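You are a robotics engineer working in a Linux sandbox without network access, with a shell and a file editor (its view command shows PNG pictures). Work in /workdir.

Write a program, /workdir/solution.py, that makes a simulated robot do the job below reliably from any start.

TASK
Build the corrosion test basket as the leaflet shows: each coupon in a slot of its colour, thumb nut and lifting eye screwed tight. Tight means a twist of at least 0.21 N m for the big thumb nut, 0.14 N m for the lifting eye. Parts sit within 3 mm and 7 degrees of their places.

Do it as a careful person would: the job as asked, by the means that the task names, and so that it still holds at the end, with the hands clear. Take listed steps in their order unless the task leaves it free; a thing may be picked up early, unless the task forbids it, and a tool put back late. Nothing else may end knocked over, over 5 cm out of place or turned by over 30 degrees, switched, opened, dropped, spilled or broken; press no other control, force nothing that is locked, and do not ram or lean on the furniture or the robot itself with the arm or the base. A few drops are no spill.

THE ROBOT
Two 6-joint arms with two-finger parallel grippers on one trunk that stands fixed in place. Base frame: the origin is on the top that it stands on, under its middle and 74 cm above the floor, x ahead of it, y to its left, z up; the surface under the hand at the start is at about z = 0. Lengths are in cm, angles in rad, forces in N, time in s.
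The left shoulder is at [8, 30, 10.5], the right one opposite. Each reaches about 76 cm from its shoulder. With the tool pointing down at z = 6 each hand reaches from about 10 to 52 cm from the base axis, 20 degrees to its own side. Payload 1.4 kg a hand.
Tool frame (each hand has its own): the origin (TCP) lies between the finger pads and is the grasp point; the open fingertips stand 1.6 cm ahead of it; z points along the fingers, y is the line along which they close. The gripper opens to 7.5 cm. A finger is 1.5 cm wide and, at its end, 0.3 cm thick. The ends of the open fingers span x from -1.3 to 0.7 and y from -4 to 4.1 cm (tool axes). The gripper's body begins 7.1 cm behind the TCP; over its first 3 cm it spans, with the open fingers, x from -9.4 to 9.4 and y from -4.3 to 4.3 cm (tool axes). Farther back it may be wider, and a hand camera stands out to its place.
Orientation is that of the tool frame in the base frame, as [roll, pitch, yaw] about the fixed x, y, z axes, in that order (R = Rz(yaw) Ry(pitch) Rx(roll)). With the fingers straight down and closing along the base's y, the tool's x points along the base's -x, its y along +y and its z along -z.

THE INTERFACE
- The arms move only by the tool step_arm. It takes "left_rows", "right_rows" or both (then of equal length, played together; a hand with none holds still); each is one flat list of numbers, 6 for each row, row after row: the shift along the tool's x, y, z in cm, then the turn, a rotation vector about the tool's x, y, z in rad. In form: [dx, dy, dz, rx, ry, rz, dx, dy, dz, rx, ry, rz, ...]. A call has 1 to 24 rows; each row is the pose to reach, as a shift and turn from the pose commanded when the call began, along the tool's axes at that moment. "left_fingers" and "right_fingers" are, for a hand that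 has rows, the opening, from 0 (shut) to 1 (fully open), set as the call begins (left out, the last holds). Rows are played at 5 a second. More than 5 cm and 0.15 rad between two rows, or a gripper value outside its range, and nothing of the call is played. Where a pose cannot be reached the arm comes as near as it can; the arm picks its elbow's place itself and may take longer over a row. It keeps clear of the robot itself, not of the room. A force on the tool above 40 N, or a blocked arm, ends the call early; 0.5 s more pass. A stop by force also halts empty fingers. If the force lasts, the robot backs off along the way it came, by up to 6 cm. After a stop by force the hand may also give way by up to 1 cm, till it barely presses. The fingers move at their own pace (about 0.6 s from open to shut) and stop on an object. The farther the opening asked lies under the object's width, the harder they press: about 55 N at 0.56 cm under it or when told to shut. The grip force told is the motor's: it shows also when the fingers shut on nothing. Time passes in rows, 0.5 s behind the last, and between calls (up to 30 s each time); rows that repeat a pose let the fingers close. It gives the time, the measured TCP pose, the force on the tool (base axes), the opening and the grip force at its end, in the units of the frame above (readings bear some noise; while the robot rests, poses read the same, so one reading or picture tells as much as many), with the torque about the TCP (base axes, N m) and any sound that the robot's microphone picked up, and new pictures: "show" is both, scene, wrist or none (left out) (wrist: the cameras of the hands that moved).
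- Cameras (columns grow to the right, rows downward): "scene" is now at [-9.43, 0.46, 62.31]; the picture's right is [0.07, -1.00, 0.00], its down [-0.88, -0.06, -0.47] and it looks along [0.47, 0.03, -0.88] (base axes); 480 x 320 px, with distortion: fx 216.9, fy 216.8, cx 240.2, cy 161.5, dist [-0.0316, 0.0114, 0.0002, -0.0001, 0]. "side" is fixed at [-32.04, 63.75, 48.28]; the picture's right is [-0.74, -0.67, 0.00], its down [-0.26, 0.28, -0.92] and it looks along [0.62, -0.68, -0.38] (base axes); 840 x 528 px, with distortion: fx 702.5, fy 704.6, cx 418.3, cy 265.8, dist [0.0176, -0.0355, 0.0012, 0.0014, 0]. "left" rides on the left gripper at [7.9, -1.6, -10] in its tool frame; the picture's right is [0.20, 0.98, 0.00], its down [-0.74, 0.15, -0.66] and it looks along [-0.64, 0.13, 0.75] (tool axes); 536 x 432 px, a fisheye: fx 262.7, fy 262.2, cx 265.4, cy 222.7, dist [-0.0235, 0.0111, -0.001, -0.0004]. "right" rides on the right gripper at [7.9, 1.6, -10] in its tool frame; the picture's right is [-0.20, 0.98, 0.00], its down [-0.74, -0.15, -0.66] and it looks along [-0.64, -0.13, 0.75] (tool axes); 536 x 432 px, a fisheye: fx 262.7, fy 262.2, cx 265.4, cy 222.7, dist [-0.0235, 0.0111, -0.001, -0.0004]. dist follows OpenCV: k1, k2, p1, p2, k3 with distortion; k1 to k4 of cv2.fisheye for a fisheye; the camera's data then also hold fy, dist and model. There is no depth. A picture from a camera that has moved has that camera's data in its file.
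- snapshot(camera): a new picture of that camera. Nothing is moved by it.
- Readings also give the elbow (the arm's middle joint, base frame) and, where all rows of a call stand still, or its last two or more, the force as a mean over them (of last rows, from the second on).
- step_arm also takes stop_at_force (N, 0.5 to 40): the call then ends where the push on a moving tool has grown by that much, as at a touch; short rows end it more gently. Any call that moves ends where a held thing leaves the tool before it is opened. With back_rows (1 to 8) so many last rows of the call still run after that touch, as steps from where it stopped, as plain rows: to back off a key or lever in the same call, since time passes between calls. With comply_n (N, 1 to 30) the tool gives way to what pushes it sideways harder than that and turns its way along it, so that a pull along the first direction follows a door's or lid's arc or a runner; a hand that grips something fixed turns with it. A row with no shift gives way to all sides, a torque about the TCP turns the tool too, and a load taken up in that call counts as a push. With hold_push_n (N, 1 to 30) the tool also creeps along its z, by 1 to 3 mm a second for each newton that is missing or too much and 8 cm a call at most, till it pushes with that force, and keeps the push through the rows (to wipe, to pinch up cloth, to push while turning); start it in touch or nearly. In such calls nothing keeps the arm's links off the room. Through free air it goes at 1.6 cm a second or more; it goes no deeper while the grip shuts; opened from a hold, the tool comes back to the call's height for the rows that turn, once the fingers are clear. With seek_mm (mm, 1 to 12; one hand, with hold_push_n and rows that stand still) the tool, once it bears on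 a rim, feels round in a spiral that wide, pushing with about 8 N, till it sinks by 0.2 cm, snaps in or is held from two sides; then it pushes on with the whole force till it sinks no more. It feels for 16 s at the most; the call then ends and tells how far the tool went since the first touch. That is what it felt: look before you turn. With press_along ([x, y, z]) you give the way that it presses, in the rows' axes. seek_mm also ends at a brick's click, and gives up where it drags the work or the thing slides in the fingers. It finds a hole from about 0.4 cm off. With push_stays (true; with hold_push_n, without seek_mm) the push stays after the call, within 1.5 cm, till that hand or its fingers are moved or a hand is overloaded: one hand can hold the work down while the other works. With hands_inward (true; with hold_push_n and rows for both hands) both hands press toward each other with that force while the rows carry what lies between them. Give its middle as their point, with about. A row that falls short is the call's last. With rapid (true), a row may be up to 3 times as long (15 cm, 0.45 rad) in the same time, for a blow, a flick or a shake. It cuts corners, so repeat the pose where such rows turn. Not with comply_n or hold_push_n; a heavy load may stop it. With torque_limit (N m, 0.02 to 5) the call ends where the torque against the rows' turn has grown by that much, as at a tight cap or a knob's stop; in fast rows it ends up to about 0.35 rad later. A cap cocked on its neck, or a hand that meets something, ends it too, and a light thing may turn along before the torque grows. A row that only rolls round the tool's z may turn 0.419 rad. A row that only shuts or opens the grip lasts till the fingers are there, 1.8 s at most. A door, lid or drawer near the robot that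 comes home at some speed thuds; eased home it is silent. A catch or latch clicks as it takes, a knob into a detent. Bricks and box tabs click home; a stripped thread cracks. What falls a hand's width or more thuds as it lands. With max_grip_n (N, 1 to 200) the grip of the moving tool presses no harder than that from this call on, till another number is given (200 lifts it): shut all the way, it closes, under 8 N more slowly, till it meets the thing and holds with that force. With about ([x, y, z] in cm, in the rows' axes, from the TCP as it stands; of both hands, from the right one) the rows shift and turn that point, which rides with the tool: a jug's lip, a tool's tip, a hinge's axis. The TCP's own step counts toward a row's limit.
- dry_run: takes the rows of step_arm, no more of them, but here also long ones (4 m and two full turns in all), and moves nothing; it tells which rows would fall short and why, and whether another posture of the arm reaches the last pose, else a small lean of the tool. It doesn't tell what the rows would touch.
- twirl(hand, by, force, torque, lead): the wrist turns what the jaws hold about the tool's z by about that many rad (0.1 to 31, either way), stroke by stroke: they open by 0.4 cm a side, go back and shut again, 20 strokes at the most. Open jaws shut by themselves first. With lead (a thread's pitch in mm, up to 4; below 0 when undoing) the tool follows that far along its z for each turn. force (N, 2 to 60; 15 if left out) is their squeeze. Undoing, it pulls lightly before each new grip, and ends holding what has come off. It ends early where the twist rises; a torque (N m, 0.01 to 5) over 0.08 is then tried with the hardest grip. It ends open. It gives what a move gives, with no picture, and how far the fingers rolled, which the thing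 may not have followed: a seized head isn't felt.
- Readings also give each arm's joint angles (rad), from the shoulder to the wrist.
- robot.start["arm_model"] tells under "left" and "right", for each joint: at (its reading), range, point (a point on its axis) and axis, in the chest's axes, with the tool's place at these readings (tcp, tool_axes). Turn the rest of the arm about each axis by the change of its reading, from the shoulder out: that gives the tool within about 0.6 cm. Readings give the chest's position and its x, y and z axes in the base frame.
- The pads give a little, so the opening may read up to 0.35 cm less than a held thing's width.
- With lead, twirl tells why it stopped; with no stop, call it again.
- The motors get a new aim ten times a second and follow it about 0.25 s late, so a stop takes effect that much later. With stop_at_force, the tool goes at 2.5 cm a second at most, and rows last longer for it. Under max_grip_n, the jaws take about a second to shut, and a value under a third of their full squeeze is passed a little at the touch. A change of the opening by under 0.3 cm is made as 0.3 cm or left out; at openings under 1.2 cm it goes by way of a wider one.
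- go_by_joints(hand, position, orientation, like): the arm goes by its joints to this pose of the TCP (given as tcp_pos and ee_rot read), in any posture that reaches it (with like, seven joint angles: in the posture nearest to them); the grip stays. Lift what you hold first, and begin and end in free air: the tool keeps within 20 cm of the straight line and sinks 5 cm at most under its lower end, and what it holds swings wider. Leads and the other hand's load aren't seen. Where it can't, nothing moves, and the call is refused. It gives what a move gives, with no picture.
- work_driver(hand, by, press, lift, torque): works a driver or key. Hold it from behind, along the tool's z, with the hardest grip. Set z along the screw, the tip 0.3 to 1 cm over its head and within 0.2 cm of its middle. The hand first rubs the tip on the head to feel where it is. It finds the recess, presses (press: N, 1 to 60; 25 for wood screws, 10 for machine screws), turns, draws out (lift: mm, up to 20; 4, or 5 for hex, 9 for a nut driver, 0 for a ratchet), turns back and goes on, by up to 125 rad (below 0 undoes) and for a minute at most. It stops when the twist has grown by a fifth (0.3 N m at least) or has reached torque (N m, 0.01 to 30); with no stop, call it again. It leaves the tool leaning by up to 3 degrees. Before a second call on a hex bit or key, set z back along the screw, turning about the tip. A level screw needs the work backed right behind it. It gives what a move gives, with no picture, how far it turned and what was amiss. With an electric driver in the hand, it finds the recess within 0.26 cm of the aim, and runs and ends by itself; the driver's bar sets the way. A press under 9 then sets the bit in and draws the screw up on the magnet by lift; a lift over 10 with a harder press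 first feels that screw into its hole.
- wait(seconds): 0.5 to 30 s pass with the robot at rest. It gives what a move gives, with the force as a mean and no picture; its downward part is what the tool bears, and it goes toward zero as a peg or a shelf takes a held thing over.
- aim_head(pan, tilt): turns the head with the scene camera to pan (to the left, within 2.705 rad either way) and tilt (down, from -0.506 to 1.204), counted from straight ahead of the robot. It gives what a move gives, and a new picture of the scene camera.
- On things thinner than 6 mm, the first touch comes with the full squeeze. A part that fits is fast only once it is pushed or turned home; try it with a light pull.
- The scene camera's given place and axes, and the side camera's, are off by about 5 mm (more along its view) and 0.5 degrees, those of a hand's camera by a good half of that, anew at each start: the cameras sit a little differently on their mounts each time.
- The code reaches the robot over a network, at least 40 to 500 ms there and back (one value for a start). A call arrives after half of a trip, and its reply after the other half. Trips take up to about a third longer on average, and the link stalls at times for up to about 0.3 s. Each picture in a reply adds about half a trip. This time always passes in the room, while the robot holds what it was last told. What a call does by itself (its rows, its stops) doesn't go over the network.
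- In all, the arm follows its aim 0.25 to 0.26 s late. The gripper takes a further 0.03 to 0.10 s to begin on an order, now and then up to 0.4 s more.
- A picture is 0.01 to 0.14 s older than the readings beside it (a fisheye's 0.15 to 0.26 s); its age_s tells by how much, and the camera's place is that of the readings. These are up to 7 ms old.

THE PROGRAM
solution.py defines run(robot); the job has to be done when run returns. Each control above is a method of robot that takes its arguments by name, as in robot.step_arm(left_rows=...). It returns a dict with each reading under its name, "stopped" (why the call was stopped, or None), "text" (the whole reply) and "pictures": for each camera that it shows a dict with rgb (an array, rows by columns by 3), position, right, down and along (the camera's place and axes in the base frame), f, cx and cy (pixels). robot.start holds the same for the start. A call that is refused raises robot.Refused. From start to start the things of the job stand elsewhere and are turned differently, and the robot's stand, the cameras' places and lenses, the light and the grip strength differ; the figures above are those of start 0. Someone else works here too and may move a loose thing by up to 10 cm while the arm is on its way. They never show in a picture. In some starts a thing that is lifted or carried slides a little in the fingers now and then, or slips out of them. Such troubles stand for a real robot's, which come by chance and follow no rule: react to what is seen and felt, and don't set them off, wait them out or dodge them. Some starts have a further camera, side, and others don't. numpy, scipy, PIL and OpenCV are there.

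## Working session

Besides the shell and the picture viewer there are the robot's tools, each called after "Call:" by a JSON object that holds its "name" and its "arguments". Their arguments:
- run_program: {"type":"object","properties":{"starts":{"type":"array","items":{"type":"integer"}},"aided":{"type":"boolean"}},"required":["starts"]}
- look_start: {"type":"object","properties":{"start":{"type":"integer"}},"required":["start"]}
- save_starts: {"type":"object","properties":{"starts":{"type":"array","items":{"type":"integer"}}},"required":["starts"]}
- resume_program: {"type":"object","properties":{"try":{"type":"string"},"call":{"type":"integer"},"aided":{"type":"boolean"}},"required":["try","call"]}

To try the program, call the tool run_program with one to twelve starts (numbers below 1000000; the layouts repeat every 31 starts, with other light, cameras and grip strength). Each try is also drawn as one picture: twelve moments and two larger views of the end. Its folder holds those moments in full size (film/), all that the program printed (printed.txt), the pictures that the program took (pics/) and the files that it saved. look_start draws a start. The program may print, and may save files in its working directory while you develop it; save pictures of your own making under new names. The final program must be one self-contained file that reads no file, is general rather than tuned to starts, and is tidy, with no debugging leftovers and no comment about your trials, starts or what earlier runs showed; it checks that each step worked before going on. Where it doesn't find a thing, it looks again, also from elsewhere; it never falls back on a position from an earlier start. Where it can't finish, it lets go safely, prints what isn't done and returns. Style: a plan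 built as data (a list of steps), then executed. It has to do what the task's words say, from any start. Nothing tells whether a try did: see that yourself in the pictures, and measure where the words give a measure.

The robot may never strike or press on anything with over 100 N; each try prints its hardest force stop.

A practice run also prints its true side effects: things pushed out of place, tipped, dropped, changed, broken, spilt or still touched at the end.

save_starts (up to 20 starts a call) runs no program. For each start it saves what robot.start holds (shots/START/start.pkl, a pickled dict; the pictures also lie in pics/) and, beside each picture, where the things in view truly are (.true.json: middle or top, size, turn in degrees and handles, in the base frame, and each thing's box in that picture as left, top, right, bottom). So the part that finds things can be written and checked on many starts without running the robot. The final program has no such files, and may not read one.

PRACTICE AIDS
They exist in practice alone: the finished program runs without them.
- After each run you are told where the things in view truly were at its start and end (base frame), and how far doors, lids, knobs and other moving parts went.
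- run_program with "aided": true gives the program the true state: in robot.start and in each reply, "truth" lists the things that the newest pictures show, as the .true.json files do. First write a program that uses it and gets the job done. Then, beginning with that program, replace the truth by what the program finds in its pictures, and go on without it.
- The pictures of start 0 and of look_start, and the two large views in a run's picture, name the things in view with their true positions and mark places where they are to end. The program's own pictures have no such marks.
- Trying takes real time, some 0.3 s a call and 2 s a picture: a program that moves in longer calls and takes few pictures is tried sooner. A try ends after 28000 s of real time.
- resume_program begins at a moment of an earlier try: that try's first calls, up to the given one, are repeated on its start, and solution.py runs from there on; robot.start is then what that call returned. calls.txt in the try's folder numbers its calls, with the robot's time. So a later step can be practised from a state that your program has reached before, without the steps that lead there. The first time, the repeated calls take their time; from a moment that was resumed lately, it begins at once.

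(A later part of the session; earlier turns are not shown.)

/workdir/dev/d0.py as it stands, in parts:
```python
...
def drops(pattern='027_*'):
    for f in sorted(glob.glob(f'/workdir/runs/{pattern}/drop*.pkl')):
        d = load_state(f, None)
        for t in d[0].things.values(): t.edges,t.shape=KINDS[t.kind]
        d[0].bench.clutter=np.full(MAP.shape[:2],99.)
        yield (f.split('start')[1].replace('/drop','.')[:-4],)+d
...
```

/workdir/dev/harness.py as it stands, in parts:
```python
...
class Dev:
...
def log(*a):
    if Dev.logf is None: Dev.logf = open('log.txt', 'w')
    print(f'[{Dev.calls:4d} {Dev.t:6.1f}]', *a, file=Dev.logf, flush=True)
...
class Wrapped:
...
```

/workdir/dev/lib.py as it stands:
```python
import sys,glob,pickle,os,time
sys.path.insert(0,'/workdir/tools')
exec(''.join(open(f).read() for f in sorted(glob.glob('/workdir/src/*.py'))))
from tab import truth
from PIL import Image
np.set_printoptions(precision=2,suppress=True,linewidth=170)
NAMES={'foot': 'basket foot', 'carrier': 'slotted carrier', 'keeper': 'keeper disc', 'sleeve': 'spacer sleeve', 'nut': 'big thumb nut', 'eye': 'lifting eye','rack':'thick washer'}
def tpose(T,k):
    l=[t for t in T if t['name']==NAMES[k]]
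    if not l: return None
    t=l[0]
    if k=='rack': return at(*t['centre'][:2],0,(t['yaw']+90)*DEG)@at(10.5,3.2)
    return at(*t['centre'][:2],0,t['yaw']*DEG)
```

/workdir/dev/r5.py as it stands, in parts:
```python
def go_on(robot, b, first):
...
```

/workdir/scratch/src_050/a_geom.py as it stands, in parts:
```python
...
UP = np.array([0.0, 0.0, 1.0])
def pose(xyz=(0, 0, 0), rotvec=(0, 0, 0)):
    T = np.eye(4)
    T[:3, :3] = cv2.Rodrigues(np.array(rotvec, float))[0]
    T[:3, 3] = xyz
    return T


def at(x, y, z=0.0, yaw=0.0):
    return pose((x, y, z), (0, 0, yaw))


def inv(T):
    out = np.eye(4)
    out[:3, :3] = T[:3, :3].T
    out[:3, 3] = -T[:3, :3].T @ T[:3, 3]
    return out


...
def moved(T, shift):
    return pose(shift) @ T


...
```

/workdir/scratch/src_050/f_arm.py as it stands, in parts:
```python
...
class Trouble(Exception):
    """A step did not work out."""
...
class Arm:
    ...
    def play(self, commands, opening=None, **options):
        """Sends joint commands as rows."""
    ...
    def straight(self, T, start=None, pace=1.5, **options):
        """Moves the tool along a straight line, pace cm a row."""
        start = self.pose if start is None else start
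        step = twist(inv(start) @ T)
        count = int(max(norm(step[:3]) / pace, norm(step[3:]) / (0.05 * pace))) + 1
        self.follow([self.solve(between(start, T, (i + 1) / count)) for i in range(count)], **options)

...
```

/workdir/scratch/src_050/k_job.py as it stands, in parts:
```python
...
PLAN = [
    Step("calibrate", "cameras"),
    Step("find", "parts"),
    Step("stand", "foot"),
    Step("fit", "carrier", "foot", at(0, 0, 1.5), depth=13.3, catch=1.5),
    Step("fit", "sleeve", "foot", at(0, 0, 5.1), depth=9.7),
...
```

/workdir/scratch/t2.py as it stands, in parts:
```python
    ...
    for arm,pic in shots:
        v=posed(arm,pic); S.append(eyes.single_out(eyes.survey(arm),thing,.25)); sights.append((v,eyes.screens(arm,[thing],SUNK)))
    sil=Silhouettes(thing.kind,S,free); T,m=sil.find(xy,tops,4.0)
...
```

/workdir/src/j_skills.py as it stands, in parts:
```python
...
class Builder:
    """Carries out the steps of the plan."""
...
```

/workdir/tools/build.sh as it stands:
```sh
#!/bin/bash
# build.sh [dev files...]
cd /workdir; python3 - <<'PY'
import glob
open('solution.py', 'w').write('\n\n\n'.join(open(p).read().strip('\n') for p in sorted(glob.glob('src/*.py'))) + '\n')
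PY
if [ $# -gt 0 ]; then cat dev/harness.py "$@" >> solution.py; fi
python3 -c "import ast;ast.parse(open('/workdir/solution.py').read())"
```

```bash
cd /workdir && nproc && sed "s/thing,.25))/thing,.25,('foot','carrier') if thing.kind=='coupon' and not os.environ.get('OLD') else ()))/" scratch/t2.py > scratch/t3.py && (RUNS='04[89]_*' timeout 400 python scratch/t3.py coupon all > scratch/t3_new.txt 2>&1 & OLD=1 RUNS='04[89]_*' timeout 400 python scratch/t3.py coupon all > scratch/t3_old.txt 2>&1; wait); wc -l scratch/t3_*.txt; diff scratch/t3_old.txt scratch/t3_new.txt
```

```text
2
   91 scratch/t3_new.txt
   93 scratch/t3_old.txt
  184 total
7c7
< 236 155 coupo TRUE [([23.7, -10.8, 3.0], 76)] sil 0.75 [ 24.17 -10.78   1.92] t90 r0 LEAN [ 24.2  -10.84   2.76] t104 r15 see True [ 24.19 -10.83   2.77] grip(1.3 right w2.0 lean -57/57 to carrier)
---
> 236 155 coupo TRUE [([23.7, -10.8, 3.0], 76)] sil 0.83 [ 24.1  -10.62   1.92] t90 r0 LEAN [ 24.2  -10.84   2.77] t104 r15 see True [ 24.19 -10.83   2.77] grip(1.3 right w2.0 lean -57/57 to carrier)
20,21c20,21
< 242 183 coupo TRUE [([23.1, -3.2, 2.9], 75)] sil 0.82 [22.09 -3.76  1.88] t90 r0 LEAN [22.26 -3.39  2.6 ] t103 r6 see True [22.01 -3.88  2.59] grip(1.1 right w2.0 lean -75/75 to None)
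< 242 200 coupo TRUE [([23.1, -3.2, 2.9], 75)] sil 0.79 [22.31 -3.58  2.42] t101 r26 LEAN [22.82 -2.97  2.09] t102 r5 see True [22.37 -3.25  2.47] grip(0.4 right w2.0 lean -65/65 to None)
---
> 242 183 coupo TRUE [([23.1, -3.2, 2.9], 75)] sil 0.86 [22.15 -3.83  1.88] t90 r0 LEAN [22.26 -3.4   2.62] t103 r6 see True [22.02 -3.88  2.6 ] grip(1.1 right w2.0 lean -75/75 to None)
> 242 200 coupo TRUE [([23.1, -3.2, 2.9], 75)] sil 0.82 [20.36 -3.37  3.45] t90 r0 see False [20.36 -3.37  3.45]
23,24c23,24
< 242 239 coupo TRUE [([23.1, -3.2, 2.9], 75)] sil 0.66 [22.15 -3.48  2.8 ] t90 r90 see False [22.15 -3.48  2.8 ]
< 242 264 coupo TRUE [([23.1, -3.2, 2.9], 75)] sil 0.82 [22.42 -3.    1.95] t90 r0 LEAN [22.23 -3.22  2.48] t101 r6 see True [22.38 -3.21  2.42] grip(1.8 right w2.0 lean -65/65 to None)
---
> 242 239 coupo TRUE [([23.1, -3.2, 2.9], 75)] sil 0.80 [22.16 -3.46  2.8 ] t90 r90 LEAN [22.27 -4.38  2.3 ] t92 r64 see True [22.27 -4.42  2.27] grip(0.0 left w2.0 lean 57/57 to carrier)
> 242 264 coupo TRUE [([23.1, -3.2, 2.9], 75)] sil 0.93 [22.3  -2.94  1.95] t90 r0 LEAN [22.23 -3.22  2.49] t102 r6 see True [22.38 -3.22  2.43] grip(1.8 right w2.0 lean -65/65 to None)
27c27
< 242 312 coupo TRUE [([23.1, -3.2, 2.9], 75)] sil 0.66 [22.16 -3.47  2.8 ] t90 r90 see True [19.26 -1.62  2.79] grip(0.0 left w2.0 lean 57/57 to carrier)
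---
> 242 312 coupo TRUE [([23.1, -3.2, 2.9], 75)] sil 0.81 [22.17 -3.45  2.8 ] t90 r90 see True [19.26 -1.62  2.79] grip(0.0 left w2.0 lean 57/57 to carrier)
50,52c50
< /workdir/scratch/t3.py:19: RuntimeWarning: invalid value encountered in arcsin
<   d=lambda:f'{thing.middle} t{tilt_of(thing.pose)/DEG:.0f} r{np.arcsin(abs(thing.pose[2,0]))/DEG:.0f}'
< 238 435 coupo TRUE [([24.0, -0.4, 6.2], 31)] sil 0.14 [24.23  5.75  4.4 ] t90 rnan
---
> 238 435 coupo TRUE [([24.0, -0.4, 6.2], 31)] sil 0.32 [23.44 -0.02  5.63] t37 r36 see True [23.44 -0.3   5.76] grip(0.7 right w2.0 lean -50/50 to rack)
58,59c56,57
< 239 311 coupo TRUE [([20.7, 12.6, 5.5], 178)] sil 0.05 [22.1  5.7  1. ] t90 r90
< 239 318 coupo TRUE [([20.7, 12.6, 5.5], 178)] sil 0.04 [21.23 13.26  1.  ] t90 r90
---
> 239 311 coupo TRUE [([20.7, 12.6, 5.5], 178)] sil 0.12 [22.41  9.83  4.4 ] t143 r36
> 239 318 coupo TRUE [([20.7, 12.6, 5.5], 178)] sil 0.02 [22.46  8.85  1.  ] t90 r90
80c78
< 242 338 coupo TRUE [] sil 0.03 [18.17 -3.41  1.  ] t90 rnan
---
> 242 338 coupo TRUE [] sil 0.05 [17.46  2.38  4.2 ] t116 r8
85c83
< 242 413 coupo TRUE [] sil 0.02 [18.79 -1.42  0.15] t90 r0
---
> 242 413 coupo TRUE [] sil 0.12 [17.75  2.78  2.16] t75 r51
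88,89c86,87
< 244 227 coupo TRUE [([32.3, -3.5, 0.2], 90)] sil 0.17 [25.21 -0.63  2.08] t89 r26
< 244 232 coupo TRUE [] sil 0.04 [24.08 10.13  2.32] t113 r67
---
> 244 227 coupo TRUE [([32.3, -3.5, 0.2], 90)] sil 0.66 [32.13 -3.66  0.54] t96 r40 see True [32.19 -3.56  0.51] grip(0.3 right w7.0 lean -0/90 to None)
> 244 232 coupo TRUE [] sil 0.34 [29.2   1.37  3.32] t106 r66 LEAN [30.68  2.36  4.12] t102 r78 see False [30.68  2.36  4.12]
```

```bash
cd /workdir && cat > dev/r7.py <<'EOF'
# ---- coupons let go just over the carrier
_enter = Builder.enter
def _enter_drop(self, arm, thing, seat, height):
    if Dev.t > 1250: raise SystemError('time cap')
    if thing.name in Dev.drops and thing.target[1].name == 'carrier':
        Dev.drops.remove(thing.name); way = Dev.rng.choice([-1, 1])
        off = at(Dev.rng.uniform(-.6, .3), way * Dev.rng.uniform(.55, 1.0), height + Dev.rng.uniform(.2, 1.0)) @ pose(rotvec=(Dev.rng.uniform(-.08, .08), Dev.rng.uniform(-.08, .08), 0))
        arm.straight(seat @ off @ inv(thing.local))
        try: arm.play([arm.aim] * 2, arm.gap + 2.5)
        except Trouble: pass
        arm.straight(moved(arm.pose, 2.5 * UP)); arm.play([arm.aim] * 2, 0)
        arm.aim_known = True
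        log('SIMULATED SLIP at', arm.pose[:3, 3])
        raise Trouble('simulated slip')
    return _enter(self, arm, thing, seat, height)
Builder.enter = _enter_drop
def run(robot):
    global ATTEMPTS
    ATTEMPTS = 6
    Dev.rng = np.random.default_rng(int(abs(robot.start['left_tcp_pos'][0]) * 1000 + robot.start['right_tcp_pos'][2] * 100))
    Dev.drops = [f'coupon {i}' for i in (Dev.rng.integers(1, 3), Dev.rng.integers(3, 5), Dev.rng.integers(5, 7))]
    print(Dev.drops)
    robot = Wrapped(robot); b = Builder(robot, list(PLAN)); del PLAN[11:]; go_on(robot, b, 0)
EOF
tools/build.sh dev/trace.py dev/r7.py; rm -rf scratch/src_051; cp -r src scratch/src_051
```

```text
(no output)
```

Call:
{"name": "run_program", "arguments": {"starts": [254,247,249,251,256,258], "aided": true}}

```text
start 254: the program crashed; ended at 0 s after 0 calls; force stops 0; side effects: none; picture: runs/052_start254/film.png
truly, at the start (base frame, cm): basket foot middle [11.6, 11.1, 7.4], turned -179.0 degrees; slotted carrier middle [22.5, 27.3, 1.8], turned -85.0 degrees; keeper disc middle [39.5, 24.0, 1.2], turned 73.0 degrees; copper coupon middle [24.3, -6.3, 3.9], turned -93.0 degrees; brass coupon middle [41.1, -7.0, 3.9], turned -93.0 degrees; steel coupon middle [32.7, -6.7, 3.9], turned -93.0 degrees; copper coupon middle [36.9, -6.8, 3.9], turned -93.0 degrees; brass coupon middle [28.5, -6.5, 3.9], turned -93.0 degrees; steel coupon middle [45.3, -7.2, 3.9], turned -93.0 degrees; guard rod middle [36.6, -13.0, 4.5], turned -93.0 degrees; guard rod middle [40.8, -13.2, 4.5], turned -93.0 degrees; guard rod middle [45.0, -13.4, 4.5], turned -93.0 degrees; spacer sleeve middle [21.5, 0.3, 2.0], turned 26.0 degrees; thick washer middle [24.0, -12.5, 3.1],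 turned -93.0 degrees; big thumb nut middle [44.6, 12.0, 0.7], turned -178.0 degrees; lifting eye middle [44.7, -24.2, 0.8], turned -5.0 degrees
truly, at the end (base frame, cm): basket foot middle [11.6, 11.1, 7.4], turned -179.0 degrees; slotted carrier middle [22.5, 27.3, 1.8], turned -85.0 degrees; keeper disc middle [39.5, 24.0, 1.2], turned 73.0 degrees; copper coupon middle [24.3, -6.3, 3.9], turned -93.0 degrees; brass coupon middle [41.1, -7.0, 3.9], turned -93.0 degrees; steel coupon middle [32.7, -6.7, 3.9], turned -93.0 degrees; copper coupon middle [36.9, -6.8, 3.9], turned -93.0 degrees; brass coupon middle [28.5, -6.5, 3.9], turned -93.0 degrees; steel coupon middle [45.3, -7.2, 3.9], turned -93.0 degrees; guard rod middle [36.6, -13.0, 4.5], turned -93.0 degrees; guard rod middle [40.8, -13.2, 4.5], turned -93.0 degrees; guard rod middle [45.0, -13.4, 4.5], turned -93.0 degrees; spacer sleeve middle [21.5, 0.3, 2.0], turned 26.0 degrees; thick washer middle [24.0, -12.5, 3.1], turned -93.0 degrees; big thumb nut middle [44.6, 12.0, 0.7], turned -178.0 degrees; lifting eye middle [44.7, -24.2, 0.8], turned -5.0 degrees
['coupon 2', 'coupon 4', 'coupon 5']
Traceback (most recent call last):
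  File "solution.py", line 2624, in run
    robot = Wrapped(robot); b = Builder(robot, list(PLAN)); del PLAN[11:]; go_on(robot, b, 0)
                                                                           ^^^^^
NameError: name 'go_on' is not defined

start 247: the program crashed; ended at 0 s after 0 calls; force stops 0; side effects: none; picture: runs/052_start247/film.png
truly, at the start (base frame, cm): basket foot middle [37.6, 9.8, 7.4], turned 114.0 degrees; slotted carrier middle [16.7, 10.8, 1.8], turned -127.0 degrees; keeper disc middle [39.5, 37.3, 1.2], turned 180.0 degrees; copper coupon middle [24.3, -7.5, 3.9], turned -90.0 degrees; brass coupon middle [41.1, -7.5, 3.9], turned -90.0 degrees; steel coupon middle [32.7, -7.5, 3.9], turned -90.0 degrees; copper coupon middle [36.9, -7.5, 3.9], turned -90.0 degrees; brass coupon middle [28.5, -7.5, 3.9], turned -90.0 degrees; steel coupon middle [45.3, -7.5, 3.9], turned -90.0 degrees; guard rod middle [36.9, -13.7, 4.5], turned -90.0 degrees; guard rod middle [41.1, -13.7, 4.5], turned -90.0 degrees; guard rod middle [45.3, -13.7, 4.5], turned -90.0 degrees; spacer sleeve middle [53.2, -12.8, 2.0], turned 25.0 degrees; thick washer middle [24.3, -13.7, 3.1], turned -90.0 degrees; big thumb nut middle [35.6, -22.1, 0.7], turned -179.0 degrees; lifting eye middle [41.0, -1.4, 0.8], turned -77.0 degrees
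truly, at the end (base frame, cm): basket foot middle [37.6, 9.8, 7.4], turned 114.0 degrees; slotted carrier middle [16.7, 10.8, 1.8], turned -127.0 degrees; keeper disc middle [39.5, 37.3, 1.2], turned 180.0 degrees; copper coupon middle [24.3, -7.5, 3.9], turned -90.0 degrees; brass coupon middle [41.1, -7.5, 3.9], turned -90.0 degrees; steel coupon middle [32.7, -7.5, 3.9], turned -90.0 degrees; copper coupon middle [36.9, -7.5, 3.9], turned -90.0 degrees; brass coupon middle [28.5, -7.5, 3.9], turned -90.0 degrees; steel coupon middle [45.3, -7.5, 3.9], turned -90.0 degrees; guard rod middle [36.9, -13.7, 4.5], turned -90.0 degrees; guard rod middle [41.1, -13.7, 4.5], turned -90.0 degrees; guard rod middle [45.3, -13.7, 4.5], turned -90.0 degrees; spacer sleeve middle [53.2, -12.8, 2.0], turned 25.0 degrees; thick washer middle [24.3, -13.7, 3.1], turned -90.0 degrees; big thumb nut middle [35.6, -22.1, 0.7], turned -179.0 degrees; lifting eye middle [41.0, -1.4, 0.8], turned -77.0 degrees
['coupon 2', 'coupon 3', 'coupon 6']
Traceback (most recent call last):
  File "solution.py", line 2624, in run
    robot = Wrapped(robot); b = Builder(robot, list(PLAN)); del PLAN[11:]; go_on(robot, b, 0)
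                                                                           ^^^^^
NameError: name 'go_on' is not defined

start 249: the program crashed; ended at 0 s after 0 calls; force stops 0; side effects: none; picture: runs/052_start249/film.png
truly, at the start (base frame, cm): basket foot middle [21.1, 18.2, 7.4], turned -76.0 degrees; slotted carrier middle [41.5, 16.2, 1.8], turned -55.0 degrees; keeper disc middle [47.9, 35.9, 1.2], turned 127.0 degrees; copper coupon middle [25.0, -3.8, 3.9], turned -101.0 degrees; brass coupon middle [41.5, -6.9, 3.9], turned -101.0 degrees; steel coupon middle [33.2, -5.3, 3.9], turned -101.0 degrees; copper coupon middle [37.3, -6.1, 3.9], turned -101.0 degrees; brass coupon middle [29.1, -4.6, 3.9], turned -101.0 degrees; steel coupon middle [45.6, -7.7, 3.9], turned -101.0 degrees; guard rod middle [36.2, -12.2, 4.5], turned -101.0 degrees; guard rod middle [40.3, -13.0, 4.5], turned -101.0 degrees; guard rod middle [44.4, -13.8, 4.5], turned -101.0 degrees; spacer sleeve middle [37.0, -21.5, 2.0], turned -148.0 degrees; thick washer middle [23.8, -9.9, 3.1], turned -101.0 degrees; big thumb nut middle [38.9, -29.8, 0.7], turned -137.0 degrees; lifting eye middle [9.9, -0.6, 0.8], turned 122.0 degrees
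truly, at the end (base frame, cm): basket foot middle [21.1, 18.2, 7.4], turned -76.0 degrees; slotted carrier middle [41.5, 16.2, 1.8], turned -55.0 degrees; keeper disc middle [47.9, 35.9, 1.2], turned 127.0 degrees; copper coupon middle [25.0, -3.8, 3.9], turned -101.0 degrees; brass coupon middle [41.5, -6.9, 3.9], turned -101.0 degrees; steel coupon middle [33.2, -5.3, 3.9], turned -101.0 degrees; copper coupon middle [37.3, -6.1, 3.9], turned -101.0 degrees; brass coupon middle [29.1, -4.6, 3.9], turned -101.0 degrees; steel coupon middle [45.6, -7.7, 3.9], turned -101.0 degrees; guard rod middle [36.2, -12.2, 4.5], turned -101.0 degrees; guard rod middle [40.3, -13.0, 4.5], turned -101.0 degrees; guard rod middle [44.4, -13.8, 4.5], turned -101.0 degrees; spacer sleeve middle [37.0, -21.5, 2.0], turned -148.0 degrees; thick washer middle [23.8, -9.9, 3.1], turned -101.0 degrees; big thumb nut middle [38.9, -29.8, 0.7], turned -137.0 degrees; lifting eye middle [9.9, -0.6, 0.8], turned 122.0 degrees
['coupon 2', 'coupon 3', 'coupon 6']
Traceback (most recent call last):
  File "solution.py", line 2624, in run
    robot = Wrapped(robot); b = Builder(robot, list(PLAN)); del PLAN[11:]; go_on(robot, b, 0)
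                                                                           ^^^^^
NameError: name 'go_on' is not defined

start 251: the program crashed; ended at 0 s after 0 calls; force stops 0; side effects: none; picture: runs/052_start251/film.png
truly, at the start (base frame, cm): basket foot middle [25.1, -2.0, 7.4], turned 87.0 degrees; slotted carrier middle [20.8, 18.8, 1.8], turned -108.0 degrees; keeper disc middle [40.1, 25.0, 1.2], turned 38.0 degrees; copper coupon middle [19.9, -16.9, 3.9], turned -86.0 degrees; brass coupon middle [36.7, -15.8, 3.9], turned -86.0 degrees; steel coupon middle [28.3, -16.3, 3.9], turned -86.0 degrees; copper coupon middle [32.5, -16.0, 3.9], turned -86.0 degrees; brass coupon middle [24.1, -16.6, 3.9], turned -86.0 degrees; steel coupon middle [40.8, -15.5, 3.9], turned -86.0 degrees; guard rod middle [32.9, -22.2, 4.5], turned -86.0 degrees; guard rod middle [37.1, -22.0, 4.5], turned -86.0 degrees; guard rod middle [41.2, -21.7, 4.5], turned -86.0 degrees; spacer sleeve middle [48.1, 4.7, 2.0], turned -55.0 degrees; thick washer middle [20.3, -23.1, 3.1], turned -86.0 degrees; big thumb nut middle [44.6, -5.8, 0.7], turned -91.0 degrees; lifting eye middle [35.5, -34.6, 0.8], turned -84.0 degrees
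truly, at the end (base frame, cm): basket foot middle [25.1, -2.0, 7.4], turned 87.0 degrees; slotted carrier middle [20.8, 18.8, 1.8], turned -108.0 degrees; keeper disc middle [40.1, 25.0, 1.2], turned 38.0 degrees; copper coupon middle [19.9, -16.9, 3.9], turned -86.0 degrees; brass coupon middle [36.7, -15.8, 3.9], turned -86.0 degrees; steel coupon middle [28.3, -16.3, 3.9], turned -86.0 degrees; copper coupon middle [32.5, -16.0, 3.9], turned -86.0 degrees; brass coupon middle [24.1, -16.6, 3.9], turned -86.0 degrees; steel coupon middle [40.8, -15.5, 3.9], turned -86.0 degrees; guard rod middle [32.9, -22.2, 4.5], turned -86.0 degrees; guard rod middle [37.1, -22.0, 4.5], turned -86.0 degrees; guard rod middle [41.2, -21.7, 4.5], turned -86.0 degrees; spacer sleeve middle [48.1, 4.7, 2.0], turned -55.0 degrees; thick washer middle [20.3, -23.1, 3.1], turned -86.0 degrees; big thumb nut middle [44.6, -5.8, 0.7], turned -91.0 degrees; lifting eye middle [35.5, -34.6, 0.8], turned -84.0 degrees
['coupon 2', 'coupon 3', 'coupon 6']
Traceback (most recent call last):
  File "solution.py", line 2624, in run
    robot = Wrapped(robot); b = Builder(robot, list(PLAN)); del PLAN[11:]; go_on(robot, b, 0)
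                                                                           ^^^^^
NameError: name 'go_on' is not defined

start 256: the program crashed; ended at 0 s after 0 calls; force stops 0; side effects: none; picture: runs/052_start256/film.png
truly, at the start (base frame, cm): basket foot middle [25.6, 16.1, 7.4], turned -91.0 degrees; slotted carrier middle [25.1, 32.1, 1.8], turned 70.0 degrees; keeper disc middle [41.4, 5.4, 1.2], turned 77.0 degrees; copper coupon middle [15.8, -7.3, 3.9], turned -114.0 degrees; brass coupon middle [31.1, -14.1, 3.9], turned -114.0 degrees; steel coupon middle [23.5, -10.7, 3.9], turned -114.0 degrees; copper coupon middle [27.3, -12.4, 3.9], turned -114.0 degrees; brass coupon middle [19.6, -9.0, 3.9], turned -114.0 degrees; steel coupon middle [35.0, -15.8, 3.9], turned -114.0 degrees; guard rod middle [24.8, -18.1, 4.5], turned -114.0 degrees; guard rod middle [28.6, -19.8, 4.5], turned -114.0 degrees; guard rod middle [32.5, -21.5, 4.5], turned -114.0 degrees; spacer sleeve middle [27.6, 0.3, 2.0], turned -85.0 degrees; thick washer middle [13.3, -13.0, 3.1], turned -114.0 degrees; big thumb nut middle [39.1, 28.3, 0.7], turned 166.0 degrees; lifting eye middle [16.5, 5.4, 0.8], turned -70.0 degrees
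truly, at the end (base frame, cm): basket foot middle [25.6, 16.1, 7.4], turned -91.0 degrees; slotted carrier middle [25.1, 32.1, 1.8], turned 70.0 degrees; keeper disc middle [41.4, 5.4, 1.2], turned 77.0 degrees; copper coupon middle [15.8, -7.3, 3.9], turned -114.0 degrees; brass coupon middle [31.1, -14.1, 3.9], turned -114.0 degrees; steel coupon middle [23.5, -10.7, 3.9], turned -114.0 degrees; copper coupon middle [27.3, -12.4, 3.9], turned -114.0 degrees; brass coupon middle [19.6, -9.0, 3.9], turned -114.0 degrees; steel coupon middle [35.0, -15.8, 3.9], turned -114.0 degrees; guard rod middle [24.8, -18.1, 4.5], turned -114.0 degrees; guard rod middle [28.6, -19.8, 4.5], turned -114.0 degrees; guard rod middle [32.5, -21.5, 4.5], turned -114.0 degrees; spacer sleeve middle [27.6, 0.3, 2.0], turned -85.0 degrees; thick washer middle [13.3, -13.0, 3.1], turned -114.0 degrees; big thumb nut middle [39.1, 28.3, 0.7], turned 166.0 degrees; lifting eye middle [16.5, 5.4, 0.8], turned -70.0 degrees
['coupon 1', 'coupon 3', 'coupon 6']
Traceback (most recent call last):
  File "solution.py", line 2624, in run
    robot = Wrapped(robot); b = Builder(robot, list(PLAN)); del PLAN[11:]; go_on(robot, b, 0)
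                                                                           ^^^^^
NameError: name 'go_on' is not defined

start 258: the program crashed; ended at 0 s after 0 calls; force stops 0; side effects: none; picture: runs/052_start258/film.png
truly, at the start (base frame, cm): basket foot middle [28.6, 21.0, 7.4], turned -97.0 degrees; slotted carrier middle [24.8, 38.2, 1.8], turned 125.0 degrees; keeper disc middle [43.7, 25.1, 1.2], turned -6.0 degrees; copper coupon middle [21.0, 3.7, 3.9], turned -108.0 degrees; brass coupon middle [37.0, -1.6, 3.9], turned -108.0 degrees; steel coupon middle [29.0, 1.0, 3.9], turned -108.0 degrees; copper coupon middle [33.0, -0.3, 3.9], turned -108.0 degrees; brass coupon middle [25.0, 2.3, 3.9], turned -108.0 degrees; steel coupon middle [40.9, -3.0, 3.9], turned -108.0 degrees; guard rod middle [31.0, -6.2, 4.5], turned -108.0 degrees; guard rod middle [35.0, -7.5, 4.5], turned -108.0 degrees; guard rod middle [39.0, -8.9, 4.5], turned -108.0 degrees; spacer sleeve middle [15.1, 15.3, 2.0], turned -111.0 degrees; thick washer middle [19.1, -2.2, 3.1], turned -108.0 degrees; big thumb nut middle [15.0, 11.7, 0.7], turned -177.0 degrees; lifting eye middle [50.9, -13.3, 0.8], turned 15.0 degrees
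truly, at the end (base frame, cm): basket foot middle [28.6, 21.0, 7.4], turned -97.0 degrees; slotted carrier middle [24.8, 38.2, 1.8], turned 125.0 degrees; keeper disc middle [43.7, 25.1, 1.2], turned -6.0 degrees; copper coupon middle [21.0, 3.7, 3.9], turned -108.0 degrees; brass coupon middle [37.0, -1.6, 3.9], turned -108.0 degrees; steel coupon middle [29.0, 1.0, 3.9], turned -108.0 degrees; copper coupon middle [33.0, -0.3, 3.9], turned -108.0 degrees; brass coupon middle [25.0, 2.3, 3.9], turned -108.0 degrees; steel coupon middle [40.9, -3.0, 3.9], turned -108.0 degrees; guard rod middle [31.0, -6.2, 4.5], turned -108.0 degrees; guard rod middle [35.0, -7.5, 4.5], turned -108.0 degrees; guard rod middle [39.0, -8.9, 4.5], turned -108.0 degrees; spacer sleeve middle [15.1, 15.3, 2.0], turned -111.0 degrees; thick washer middle [19.1, -2.2, 3.1], turned -108.0 degrees; big thumb nut middle [15.0, 11.7, 0.7], turned -177.0 degrees; lifting eye middle [50.9, -13.3, 0.8], turned 15.0 degrees
['coupon 2', 'coupon 4', 'coupon 5']
Traceback (most recent call last):
  File "solution.py", line 2624, in run
    robot = Wrapped(robot); b = Builder(robot, list(PLAN)); del PLAN[11:]; go_on(robot, b, 0)
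                                                                           ^^^^^
NameError: name 'go_on' is not defined
```

```bash
cd /workdir && grep -ln "def go_on" dev/*.py; tools/build.sh dev/trace.py dev/r1.py dev/r7.py; grep -n "^def go_on\|^def run" solution.py
```

```text
dev/r1.py
dev/r4.py
dev/r5.py
2453:def run(robot):
2616:def go_on(robot, b, first):
2625:def run(robot):
2643:def run(robot):
```

Call:
{"name": "run_program", "arguments": {"starts": [254,247,249,251,256,258], "aided": true}}

```text
start 254: the program ran to its end; ended at 1042 s after 474 calls; force stops 0; side effects: none; picture: runs/053_start254/film.png
truly, at the start (base frame, cm): basket foot middle [11.6, 11.1, 7.4], turned -179.0 degrees; slotted carrier middle [22.5, 27.3, 1.8], turned -85.0 degrees; keeper disc middle [39.5, 24.0, 1.2], turned 73.0 degrees; copper coupon middle [24.3, -6.3, 3.9], turned -93.0 degrees; brass coupon middle [41.1, -7.0, 3.9], turned -93.0 degrees; steel coupon middle [32.7, -6.7, 3.9], turned -93.0 degrees; copper coupon middle [36.9, -6.8, 3.9], turned -93.0 degrees; brass coupon middle [28.5, -6.5, 3.9], turned -93.0 degrees; steel coupon middle [45.3, -7.2, 3.9], turned -93.0 degrees; guard rod middle [36.6, -13.0, 4.5], turned -93.0 degrees; guard rod middle [40.8, -13.2, 4.5], turned -93.0 degrees; guard rod middle [45.0, -13.4, 4.5], turned -93.0 degrees; spacer sleeve middle [21.5, 0.3, 2.0], turned 26.0 degrees; thick washer middle [24.0, -12.5, 3.1], turned -93.0 degrees; big thumb nut middle [44.6, 12.0, 0.7], turned -178.0 degrees; lifting eye middle [44.7, -24.2, 0.8], turned -5.0 degrees
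truly, at the end (base frame, cm): basket foot middle [21.2, 9.0, 7.4], turned 62.0 degrees; slotted carrier middle [21.3, 9.0, 3.4], turned 63.0 degrees; keeper disc middle [39.5, 24.0, 1.2], turned 73.0 degrees; copper coupon middle [23.0, 12.2, 5.5], turned 63.0 degrees; brass coupon middle [23.2, 5.9, 5.5], turned -57.0 degrees; steel coupon middle [17.6, 8.8, 5.5], turned 3.0 degrees; copper coupon middle [19.6, 5.8, 5.5], turned 62.0 degrees; brass coupon middle [19.4, 12.0, 5.5], turned 123.0 degrees; steel coupon middle [24.9, 9.2, 5.5], turned -177.0 degrees; guard rod middle [36.6, -13.0, 4.5], turned -93.0 degrees; guard rod middle [40.8, -13.2, 4.5], turned -93.0 degrees; guard rod middle [45.0, -13.4, 4.5], turned -93.0 degrees; spacer sleeve middle [21.3, 9.0, 7.2], turned -108.0 degrees; thick washer middle [24.0, -12.5, 3.1], turned -93.0 degrees; big thumb nut middle [44.6, 12.0, 0.7], turned -178.0 degrees; lifting eye middle [44.7, -24.2, 0.8], turned -5.0 degrees
['coupon 2', 'coupon 4', 'coupon 5']
keeper off [21.84 -9.12 -9.1 ] tilt 0; washer off [-17.67 -12.57  -8.7 ] tilt 0; nut off [ 13.63 -19.25 -12.  ] tilt 0; eye off [-18.28 -36.34 -14.3 ] tilt 104; copper coupon at [-3.58 -0.09  2.  ] tilt 180; brass coupon at [1.8 3.  2. ] tilt 180; guard rod at [-12.19 -23.93   0.4 ] tilt 0; guard rod at [-10.4  -27.73   0.4 ] tilt 0; guard rod at [ -8.6  -31.53   0.4 ] tilt 0
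t 1041.7 calls 474

start 247: the program ran to its end; ended at 923 s after 424 calls; force stops 0; side effects: none; picture: runs/053_start247/film.png
truly, at the start (base frame, cm): basket foot middle [37.6, 9.8, 7.4], turned 114.0 degrees; slotted carrier middle [16.7, 10.8, 1.8], turned -127.0 degrees; keeper disc middle [39.5, 37.3, 1.2], turned 180.0 degrees; copper coupon middle [24.3, -7.5, 3.9], turned -90.0 degrees; brass coupon middle [41.1, -7.5, 3.9], turned -90.0 degrees; steel coupon middle [32.7, -7.5, 3.9], turned -90.0 degrees; copper coupon middle [36.9, -7.5, 3.9], turned -90.0 degrees; brass coupon middle [28.5, -7.5, 3.9], turned -90.0 degrees; steel coupon middle [45.3, -7.5, 3.9], turned -90.0 degrees; guard rod middle [36.9, -13.7, 4.5], turned -90.0 degrees; guard rod middle [41.1, -13.7, 4.5], turned -90.0 degrees; guard rod middle [45.3, -13.7, 4.5], turned -90.0 degrees; spacer sleeve middle [53.2, -12.8, 2.0], turned 25.0 degrees; thick washer middle [24.3, -13.7, 3.1], turned -90.0 degrees; big thumb nut middle [35.6, -22.1, 0.7], turned -179.0 degrees; lifting eye middle [41.0, -1.4, 0.8], turned -77.0 degrees
truly, at the end (base frame, cm): basket foot middle [27.9, 18.8, 7.4], turned 2.0 degrees; slotted carrier middle [27.9, 18.8, 3.4], turned 2.0 degrees; keeper disc middle [39.5, 37.3, 1.2], turned 180.0 degrees; copper coupon middle [31.6, 18.9, 5.5], turned 2.0 degrees; brass coupon middle [26.2, 15.6, 5.5], turned -118.0 degrees; steel coupon middle [26.1, 21.8, 5.5], turned 122.0 degrees; copper coupon middle [24.3, 18.6, 5.5], turned 2.0 degrees; brass coupon middle [29.6, 21.9, 5.5], turned 62.0 degrees; steel coupon middle [29.9, 15.7, 5.5], turned 122.0 degrees; guard rod middle [36.9, -13.7, 4.5], turned -90.0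 degrees; guard rod middle [41.1, -13.7, 4.5], turned -90.0 degrees; guard rod middle [45.3, -13.7, 4.5], turned -90.0 degrees; spacer sleeve middle [27.9, 18.8, 7.2], turned 150.0 degrees; thick washer middle [24.3, -13.7, 3.1], turned -90.0 degrees; big thumb nut middle [35.6, -22.1, 0.7], turned -179.0 degrees; lifting eye middle [41.0, -1.4, 0.8], turned -77.0 degrees
['coupon 2', 'coupon 3', 'coupon 6']
keeper off [12.24 18.08 -9.1 ] tilt 0; washer off [ -4.73 -32.35  -8.7 ] tilt 0; nut off [  6.27 -41.14 -12.  ] tilt 0; eye off [ 12.39 -20.64 -14.3 ] tilt 104; steel coupon at [ 1.89 -3.17  2.  ] tilt 180; guard rod at [  7.86 -32.79   0.4 ] tilt 0; guard rod at [ 12.06 -32.94   0.4 ] tilt 0; guard rod at [ 16.26 -33.09   0.4 ] tilt 0
t 922.4 calls 424

start 249: the program ran to its end; ended at 915 s after 420 calls; force stops 0; side effects: none; picture: runs/053_start249/film.png
truly, at the start (base frame, cm): basket foot middle [21.1, 18.2, 7.4], turned -76.0 degrees; slotted carrier middle [41.5, 16.2, 1.8], turned -55.0 degrees; keeper disc middle [47.9, 35.9, 1.2], turned 127.0 degrees; copper coupon middle [25.0, -3.8, 3.9], turned -101.0 degrees; brass coupon middle [41.5, -6.9, 3.9], turned -101.0 degrees; steel coupon middle [33.2, -5.3, 3.9], turned -101.0 degrees; copper coupon middle [37.3, -6.1, 3.9], turned -101.0 degrees; brass coupon middle [29.1, -4.6, 3.9], turned -101.0 degrees; steel coupon middle [45.6, -7.7, 3.9], turned -101.0 degrees; guard rod middle [36.2, -12.2, 4.5], turned -101.0 degrees; guard rod middle [40.3, -13.0, 4.5], turned -101.0 degrees; guard rod middle [44.4, -13.8, 4.5], turned -101.0 degrees; spacer sleeve middle [37.0, -21.5, 2.0], turned -148.0 degrees; thick washer middle [23.8, -9.9, 3.1], turned -101.0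 degrees; big thumb nut middle [38.9, -29.8, 0.7], turned -137.0 degrees; lifting eye middle [9.9, -0.6, 0.8], turned 122.0 degrees
truly, at the end (base frame, cm): basket foot middle [24.0, 11.6, 7.4], turned -31.0 degrees; slotted carrier middle [24.0, 11.6, 3.4], turned -31.0 degrees; keeper disc middle [47.9, 35.9, 1.2], turned 127.0 degrees; copper coupon middle [27.1, 9.8, 5.5], turned -31.0 degrees; brass coupon middle [20.9, 9.9, 5.5], turned -151.0 degrees; steel coupon middle [24.1, 15.2, 5.5], turned 89.0 degrees; copper coupon middle [20.9, 13.4, 5.5], turned -31.0 degrees; brass coupon middle [27.2, 13.4, 5.5], turned 29.0 degrees; steel coupon middle [23.8, 8.0, 5.5], turned -91.0 degrees; guard rod middle [36.2, -12.2, 4.5], turned -101.0 degrees; guard rod middle [40.3, -13.0, 4.5], turned -101.0 degrees; guard rod middle [44.4, -13.8, 4.5], turned -101.0 degrees; spacer sleeve middle [24.0, 11.6, 7.2], turned -134.0 degrees; thick washer middle [23.8, -9.9, 3.1], turned -101.0 degrees; big thumb nut middle [38.9, -29.8, 0.7], turned -137.0 degrees; lifting eye middle [9.9, -0.6, 0.8], turned 122.0 degrees
['coupon 2', 'coupon 3', 'coupon 6']
keeper off [ 7.97 33.14 -9.1 ] tilt 0; washer off [ 10.9  -18.53  -8.7 ] tilt 0; nut off [ 34.09 -27.81 -12.  ] tilt 0; eye off [ -5.8  -17.72 -14.3 ] tilt 104; guard rod at [ 22.72 -14.12   0.4 ] tilt 0; guard rod at [ 26.64 -12.69   0.4 ] tilt 0; guard rod at [ 30.57 -11.27   0.4 ] tilt 0
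t 915.1 calls 420

start 251: the program ran to its end; ended at 907 s after 416 calls; force stops 0; side effects: none; picture: runs/053_start251/film.png
truly, at the start (base frame, cm): basket foot middle [25.1, -2.0, 7.4], turned 87.0 degrees; slotted carrier middle [20.8, 18.8, 1.8], turned -108.0 degrees; keeper disc middle [40.1, 25.0, 1.2], turned 38.0 degrees; copper coupon middle [19.9, -16.9, 3.9], turned -86.0 degrees; brass coupon middle [36.7, -15.8, 3.9], turned -86.0 degrees; steel coupon middle [28.3, -16.3, 3.9], turned -86.0 degrees; copper coupon middle [32.5, -16.0, 3.9], turned -86.0 degrees; brass coupon middle [24.1, -16.6, 3.9], turned -86.0 degrees; steel coupon middle [40.8, -15.5, 3.9], turned -86.0 degrees; guard rod middle [32.9, -22.2, 4.5], turned -86.0 degrees; guard rod middle [37.1, -22.0, 4.5], turned -86.0 degrees; guard rod middle [41.2, -21.7, 4.5], turned -86.0 degrees; spacer sleeve middle [48.1, 4.7, 2.0], turned -55.0 degrees; thick washer middle [20.3, -23.1, 3.1], turned -86.0 degrees; big thumb nut middle [44.6, -5.8, 0.7], turned -91.0 degrees; lifting eye middle [35.5, -34.6, 0.8], turned -84.0 degrees
truly, at the end (base frame, cm): basket foot middle [25.1, -2.0, 7.4], turned 87.0 degrees; slotted carrier middle [25.1, -1.9, 3.4], turned 87.0 degrees; keeper disc middle [40.1, 25.0, 1.2], turned 38.0 degrees; copper coupon middle [25.2, 1.7, 5.5], turned -93.0 degrees; brass coupon middle [28.1, -3.9, 5.5], turned 147.0 degrees; steel coupon middle [21.9, -3.5, 5.5], turned 27.0 degrees; copper coupon middle [24.9, -5.5, 5.5], turned -93.0 degrees; brass coupon middle [22.1, 0.0, 5.5], turned 147.0 degrees; steel coupon middle [28.3, -0.2, 5.5], turned -153.0 degrees; guard rod middle [32.9, -22.2, 4.5], turned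 -86.0 degrees; guard rod middle [37.1, -22.0, 4.5], turned -86.0 degrees; guard rod middle [41.2, -21.7, 4.5], turned -86.0 degrees; spacer sleeve middle [25.1, -1.9, 7.2], turned -104.0 degrees; thick washer middle [20.3, -23.1, 3.1], turned -86.0 degrees; big thumb nut middle [44.6, -5.8, 0.7], turned -91.0 degrees; lifting eye middle [35.5, -34.6, 0.8], turned -84.0 degrees
['coupon 2', 'coupon 3', 'coupon 6']
keeper off [ 27.75 -13.57  -9.1 ] tilt 0; washer off [-21.32   3.69  -8.7 ] tilt 0; nut off [ -2.77 -19.67 -12.  ] tilt 0; eye off [-32.01 -12.09 -14.3 ] tilt 104; steel coupon at [-1.67  3.12  2.  ] tilt 180; guard rod at [-19.76  -8.85   0.4 ] tilt 0; guard rod at [-19.34 -13.03   0.4 ] tilt 0; guard rod at [-18.83 -17.11   0.4 ] tilt 0
t 906.5 calls 416

start 256: the program ran to its end; ended at 1351 s after 568 calls; force stops 0; side effects: basket coupon5 is still touched; picture: runs/053_start256/film.png
truly, at the start (base frame, cm): basket foot middle [25.6, 16.1, 7.4], turned -91.0 degrees; slotted carrier middle [25.1, 32.1, 1.8], turned 70.0 degrees; keeper disc middle [41.4, 5.4, 1.2], turned 77.0 degrees; copper coupon middle [15.8, -7.3, 3.9], turned -114.0 degrees; brass coupon middle [31.1, -14.1, 3.9], turned -114.0 degrees; steel coupon middle [23.5, -10.7, 3.9], turned -114.0 degrees; copper coupon middle [27.3, -12.4, 3.9], turned -114.0 degrees; brass coupon middle [19.6, -9.0, 3.9], turned -114.0 degrees; steel coupon middle [35.0, -15.8, 3.9], turned -114.0 degrees; guard rod middle [24.8, -18.1, 4.5], turned -114.0 degrees; guard rod middle [28.6, -19.8, 4.5], turned -114.0 degrees; guard rod middle [32.5, -21.5, 4.5], turned -114.0 degrees; spacer sleeve middle [27.6, 0.3, 2.0], turned -85.0 degrees; thick washer middle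 [13.3, -13.0, 3.1], turned -114.0 degrees; big thumb nut middle [39.1, 28.3, 0.7], turned 166.0 degrees; lifting eye middle [16.5, 5.4, 0.8], turned -70.0 degrees
truly, at the end (base frame, cm): basket foot middle [32.3, 16.2, 7.4], turned -46.0 degrees; slotted carrier middle [32.3, 16.2, 3.4], turned -46.0 degrees; keeper disc middle [41.4, 5.4, 1.2], turned 77.0 degrees; copper coupon middle [35.0, 13.7, 5.5], turned 134.0 degrees; brass coupon middle [28.8, 15.3, 5.5], turned 14.0 degrees; steel coupon middle [33.5, 19.6, 5.5], turned 74.0 degrees; copper coupon middle [29.9, 18.8, 5.5], turned -46.0 degrees; brass coupon middle [35.9, 17.1, 5.5], turned 14.0 degrees; steel coupon middle [15.6, -7.2, 6.5], turned -118.0 degrees; guard rod middle [24.8, -18.1, 4.5], turned -114.0 degrees; guard rod middle [28.6, -19.8, 4.5], turned -114.0 degrees; guard rod middle [32.5, -21.5, 4.5], turned -114.0 degrees; spacer sleeve middle [32.3, 16.2, 7.2], turned 97.0 degrees; thick washer middle [13.3, -13.0, 3.1], turned -114.0 degrees; big thumb nut middle [39.1, 28.3, 0.7], turned 166.0 degrees; lifting eye middle [16.5, 5.4, 0.8], turned -70.0 degrees
['coupon 1', 'coupon 3', 'coupon 6']
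FAIL fit coupon 6 SystemError('time cap')
t 1350.8 calls 568

start 258: the program ran to its end; ended at 626 s after 269 calls; force stops 0; side effects: none; picture: runs/053_start258/film.png
truly, at the start (base frame, cm): basket foot middle [28.6, 21.0, 7.4], turned -97.0 degrees; slotted carrier middle [24.8, 38.2, 1.8], turned 125.0 degrees; keeper disc middle [43.7, 25.1, 1.2], turned -6.0 degrees; copper coupon middle [21.0, 3.7, 3.9], turned -108.0 degrees; brass coupon middle [37.0, -1.6, 3.9], turned -108.0 degrees; steel coupon middle [29.0, 1.0, 3.9], turned -108.0 degrees; copper coupon middle [33.0, -0.3, 3.9], turned -108.0 degrees; brass coupon middle [25.0, 2.3, 3.9], turned -108.0 degrees; steel coupon middle [40.9, -3.0, 3.9], turned -108.0 degrees; guard rod middle [31.0, -6.2, 4.5], turned -108.0 degrees; guard rod middle [35.0, -7.5, 4.5], turned -108.0 degrees; guard rod middle [39.0, -8.9, 4.5], turned -108.0 degrees; spacer sleeve middle [15.1, 15.3, 2.0], turned -111.0 degrees; thick washer middle [19.1, -2.2, 3.1], turned -108.0 degrees; big thumb nut middle [15.0, 11.7, 0.7], turned -177.0 degrees; lifting eye middle [50.9, -13.3, 0.8], turned 15.0 degrees
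truly, at the end (base frame, cm): basket foot middle [30.2, 11.2, 7.4], turned -112.0 degrees; slotted carrier middle [30.2, 11.1, 3.4], turned -112.0 degrees; keeper disc middle [43.7, 25.1, 1.2], turned -6.0 degrees; copper coupon middle [28.7, 7.8, 5.5], turned -112.0 degrees; brass coupon middle [37.0, -1.6, 3.9], turned -108.0 degrees; steel coupon middle [29.0, 1.0, 3.9], turned -108.0 degrees; copper coupon middle [33.0, -0.3, 3.9], turned -108.0 degrees; brass coupon middle [30.3, 6.4, 3.6], turned -46.0 degrees; steel coupon middle [41.0, -3.0, 3.9], turned -108.0 degrees; guard rod middle [31.0, -6.2, 4.5], turned -108.0 degrees; guard rod middle [35.0, -7.5, 4.5], turned -108.0 degrees; guard rod middle [39.0, -8.9, 4.5], turned -108.0 degrees; spacer sleeve middle [30.2, 11.1, 7.2], turned -89.0 degrees; thick washer middle [19.1, -2.2, 3.1], turned -108.0 degrees; big thumb nut middle [15.0, 11.7, 0.7], turned -177.0 degrees; lifting eye middle [50.9, -13.3, 0.8], turned 15.0 degrees
['coupon 2', 'coupon 4', 'coupon 5']
FAIL fit coupon 2 Trouble('no grip suits the coupon 2')
t 625.1 calls 269
```

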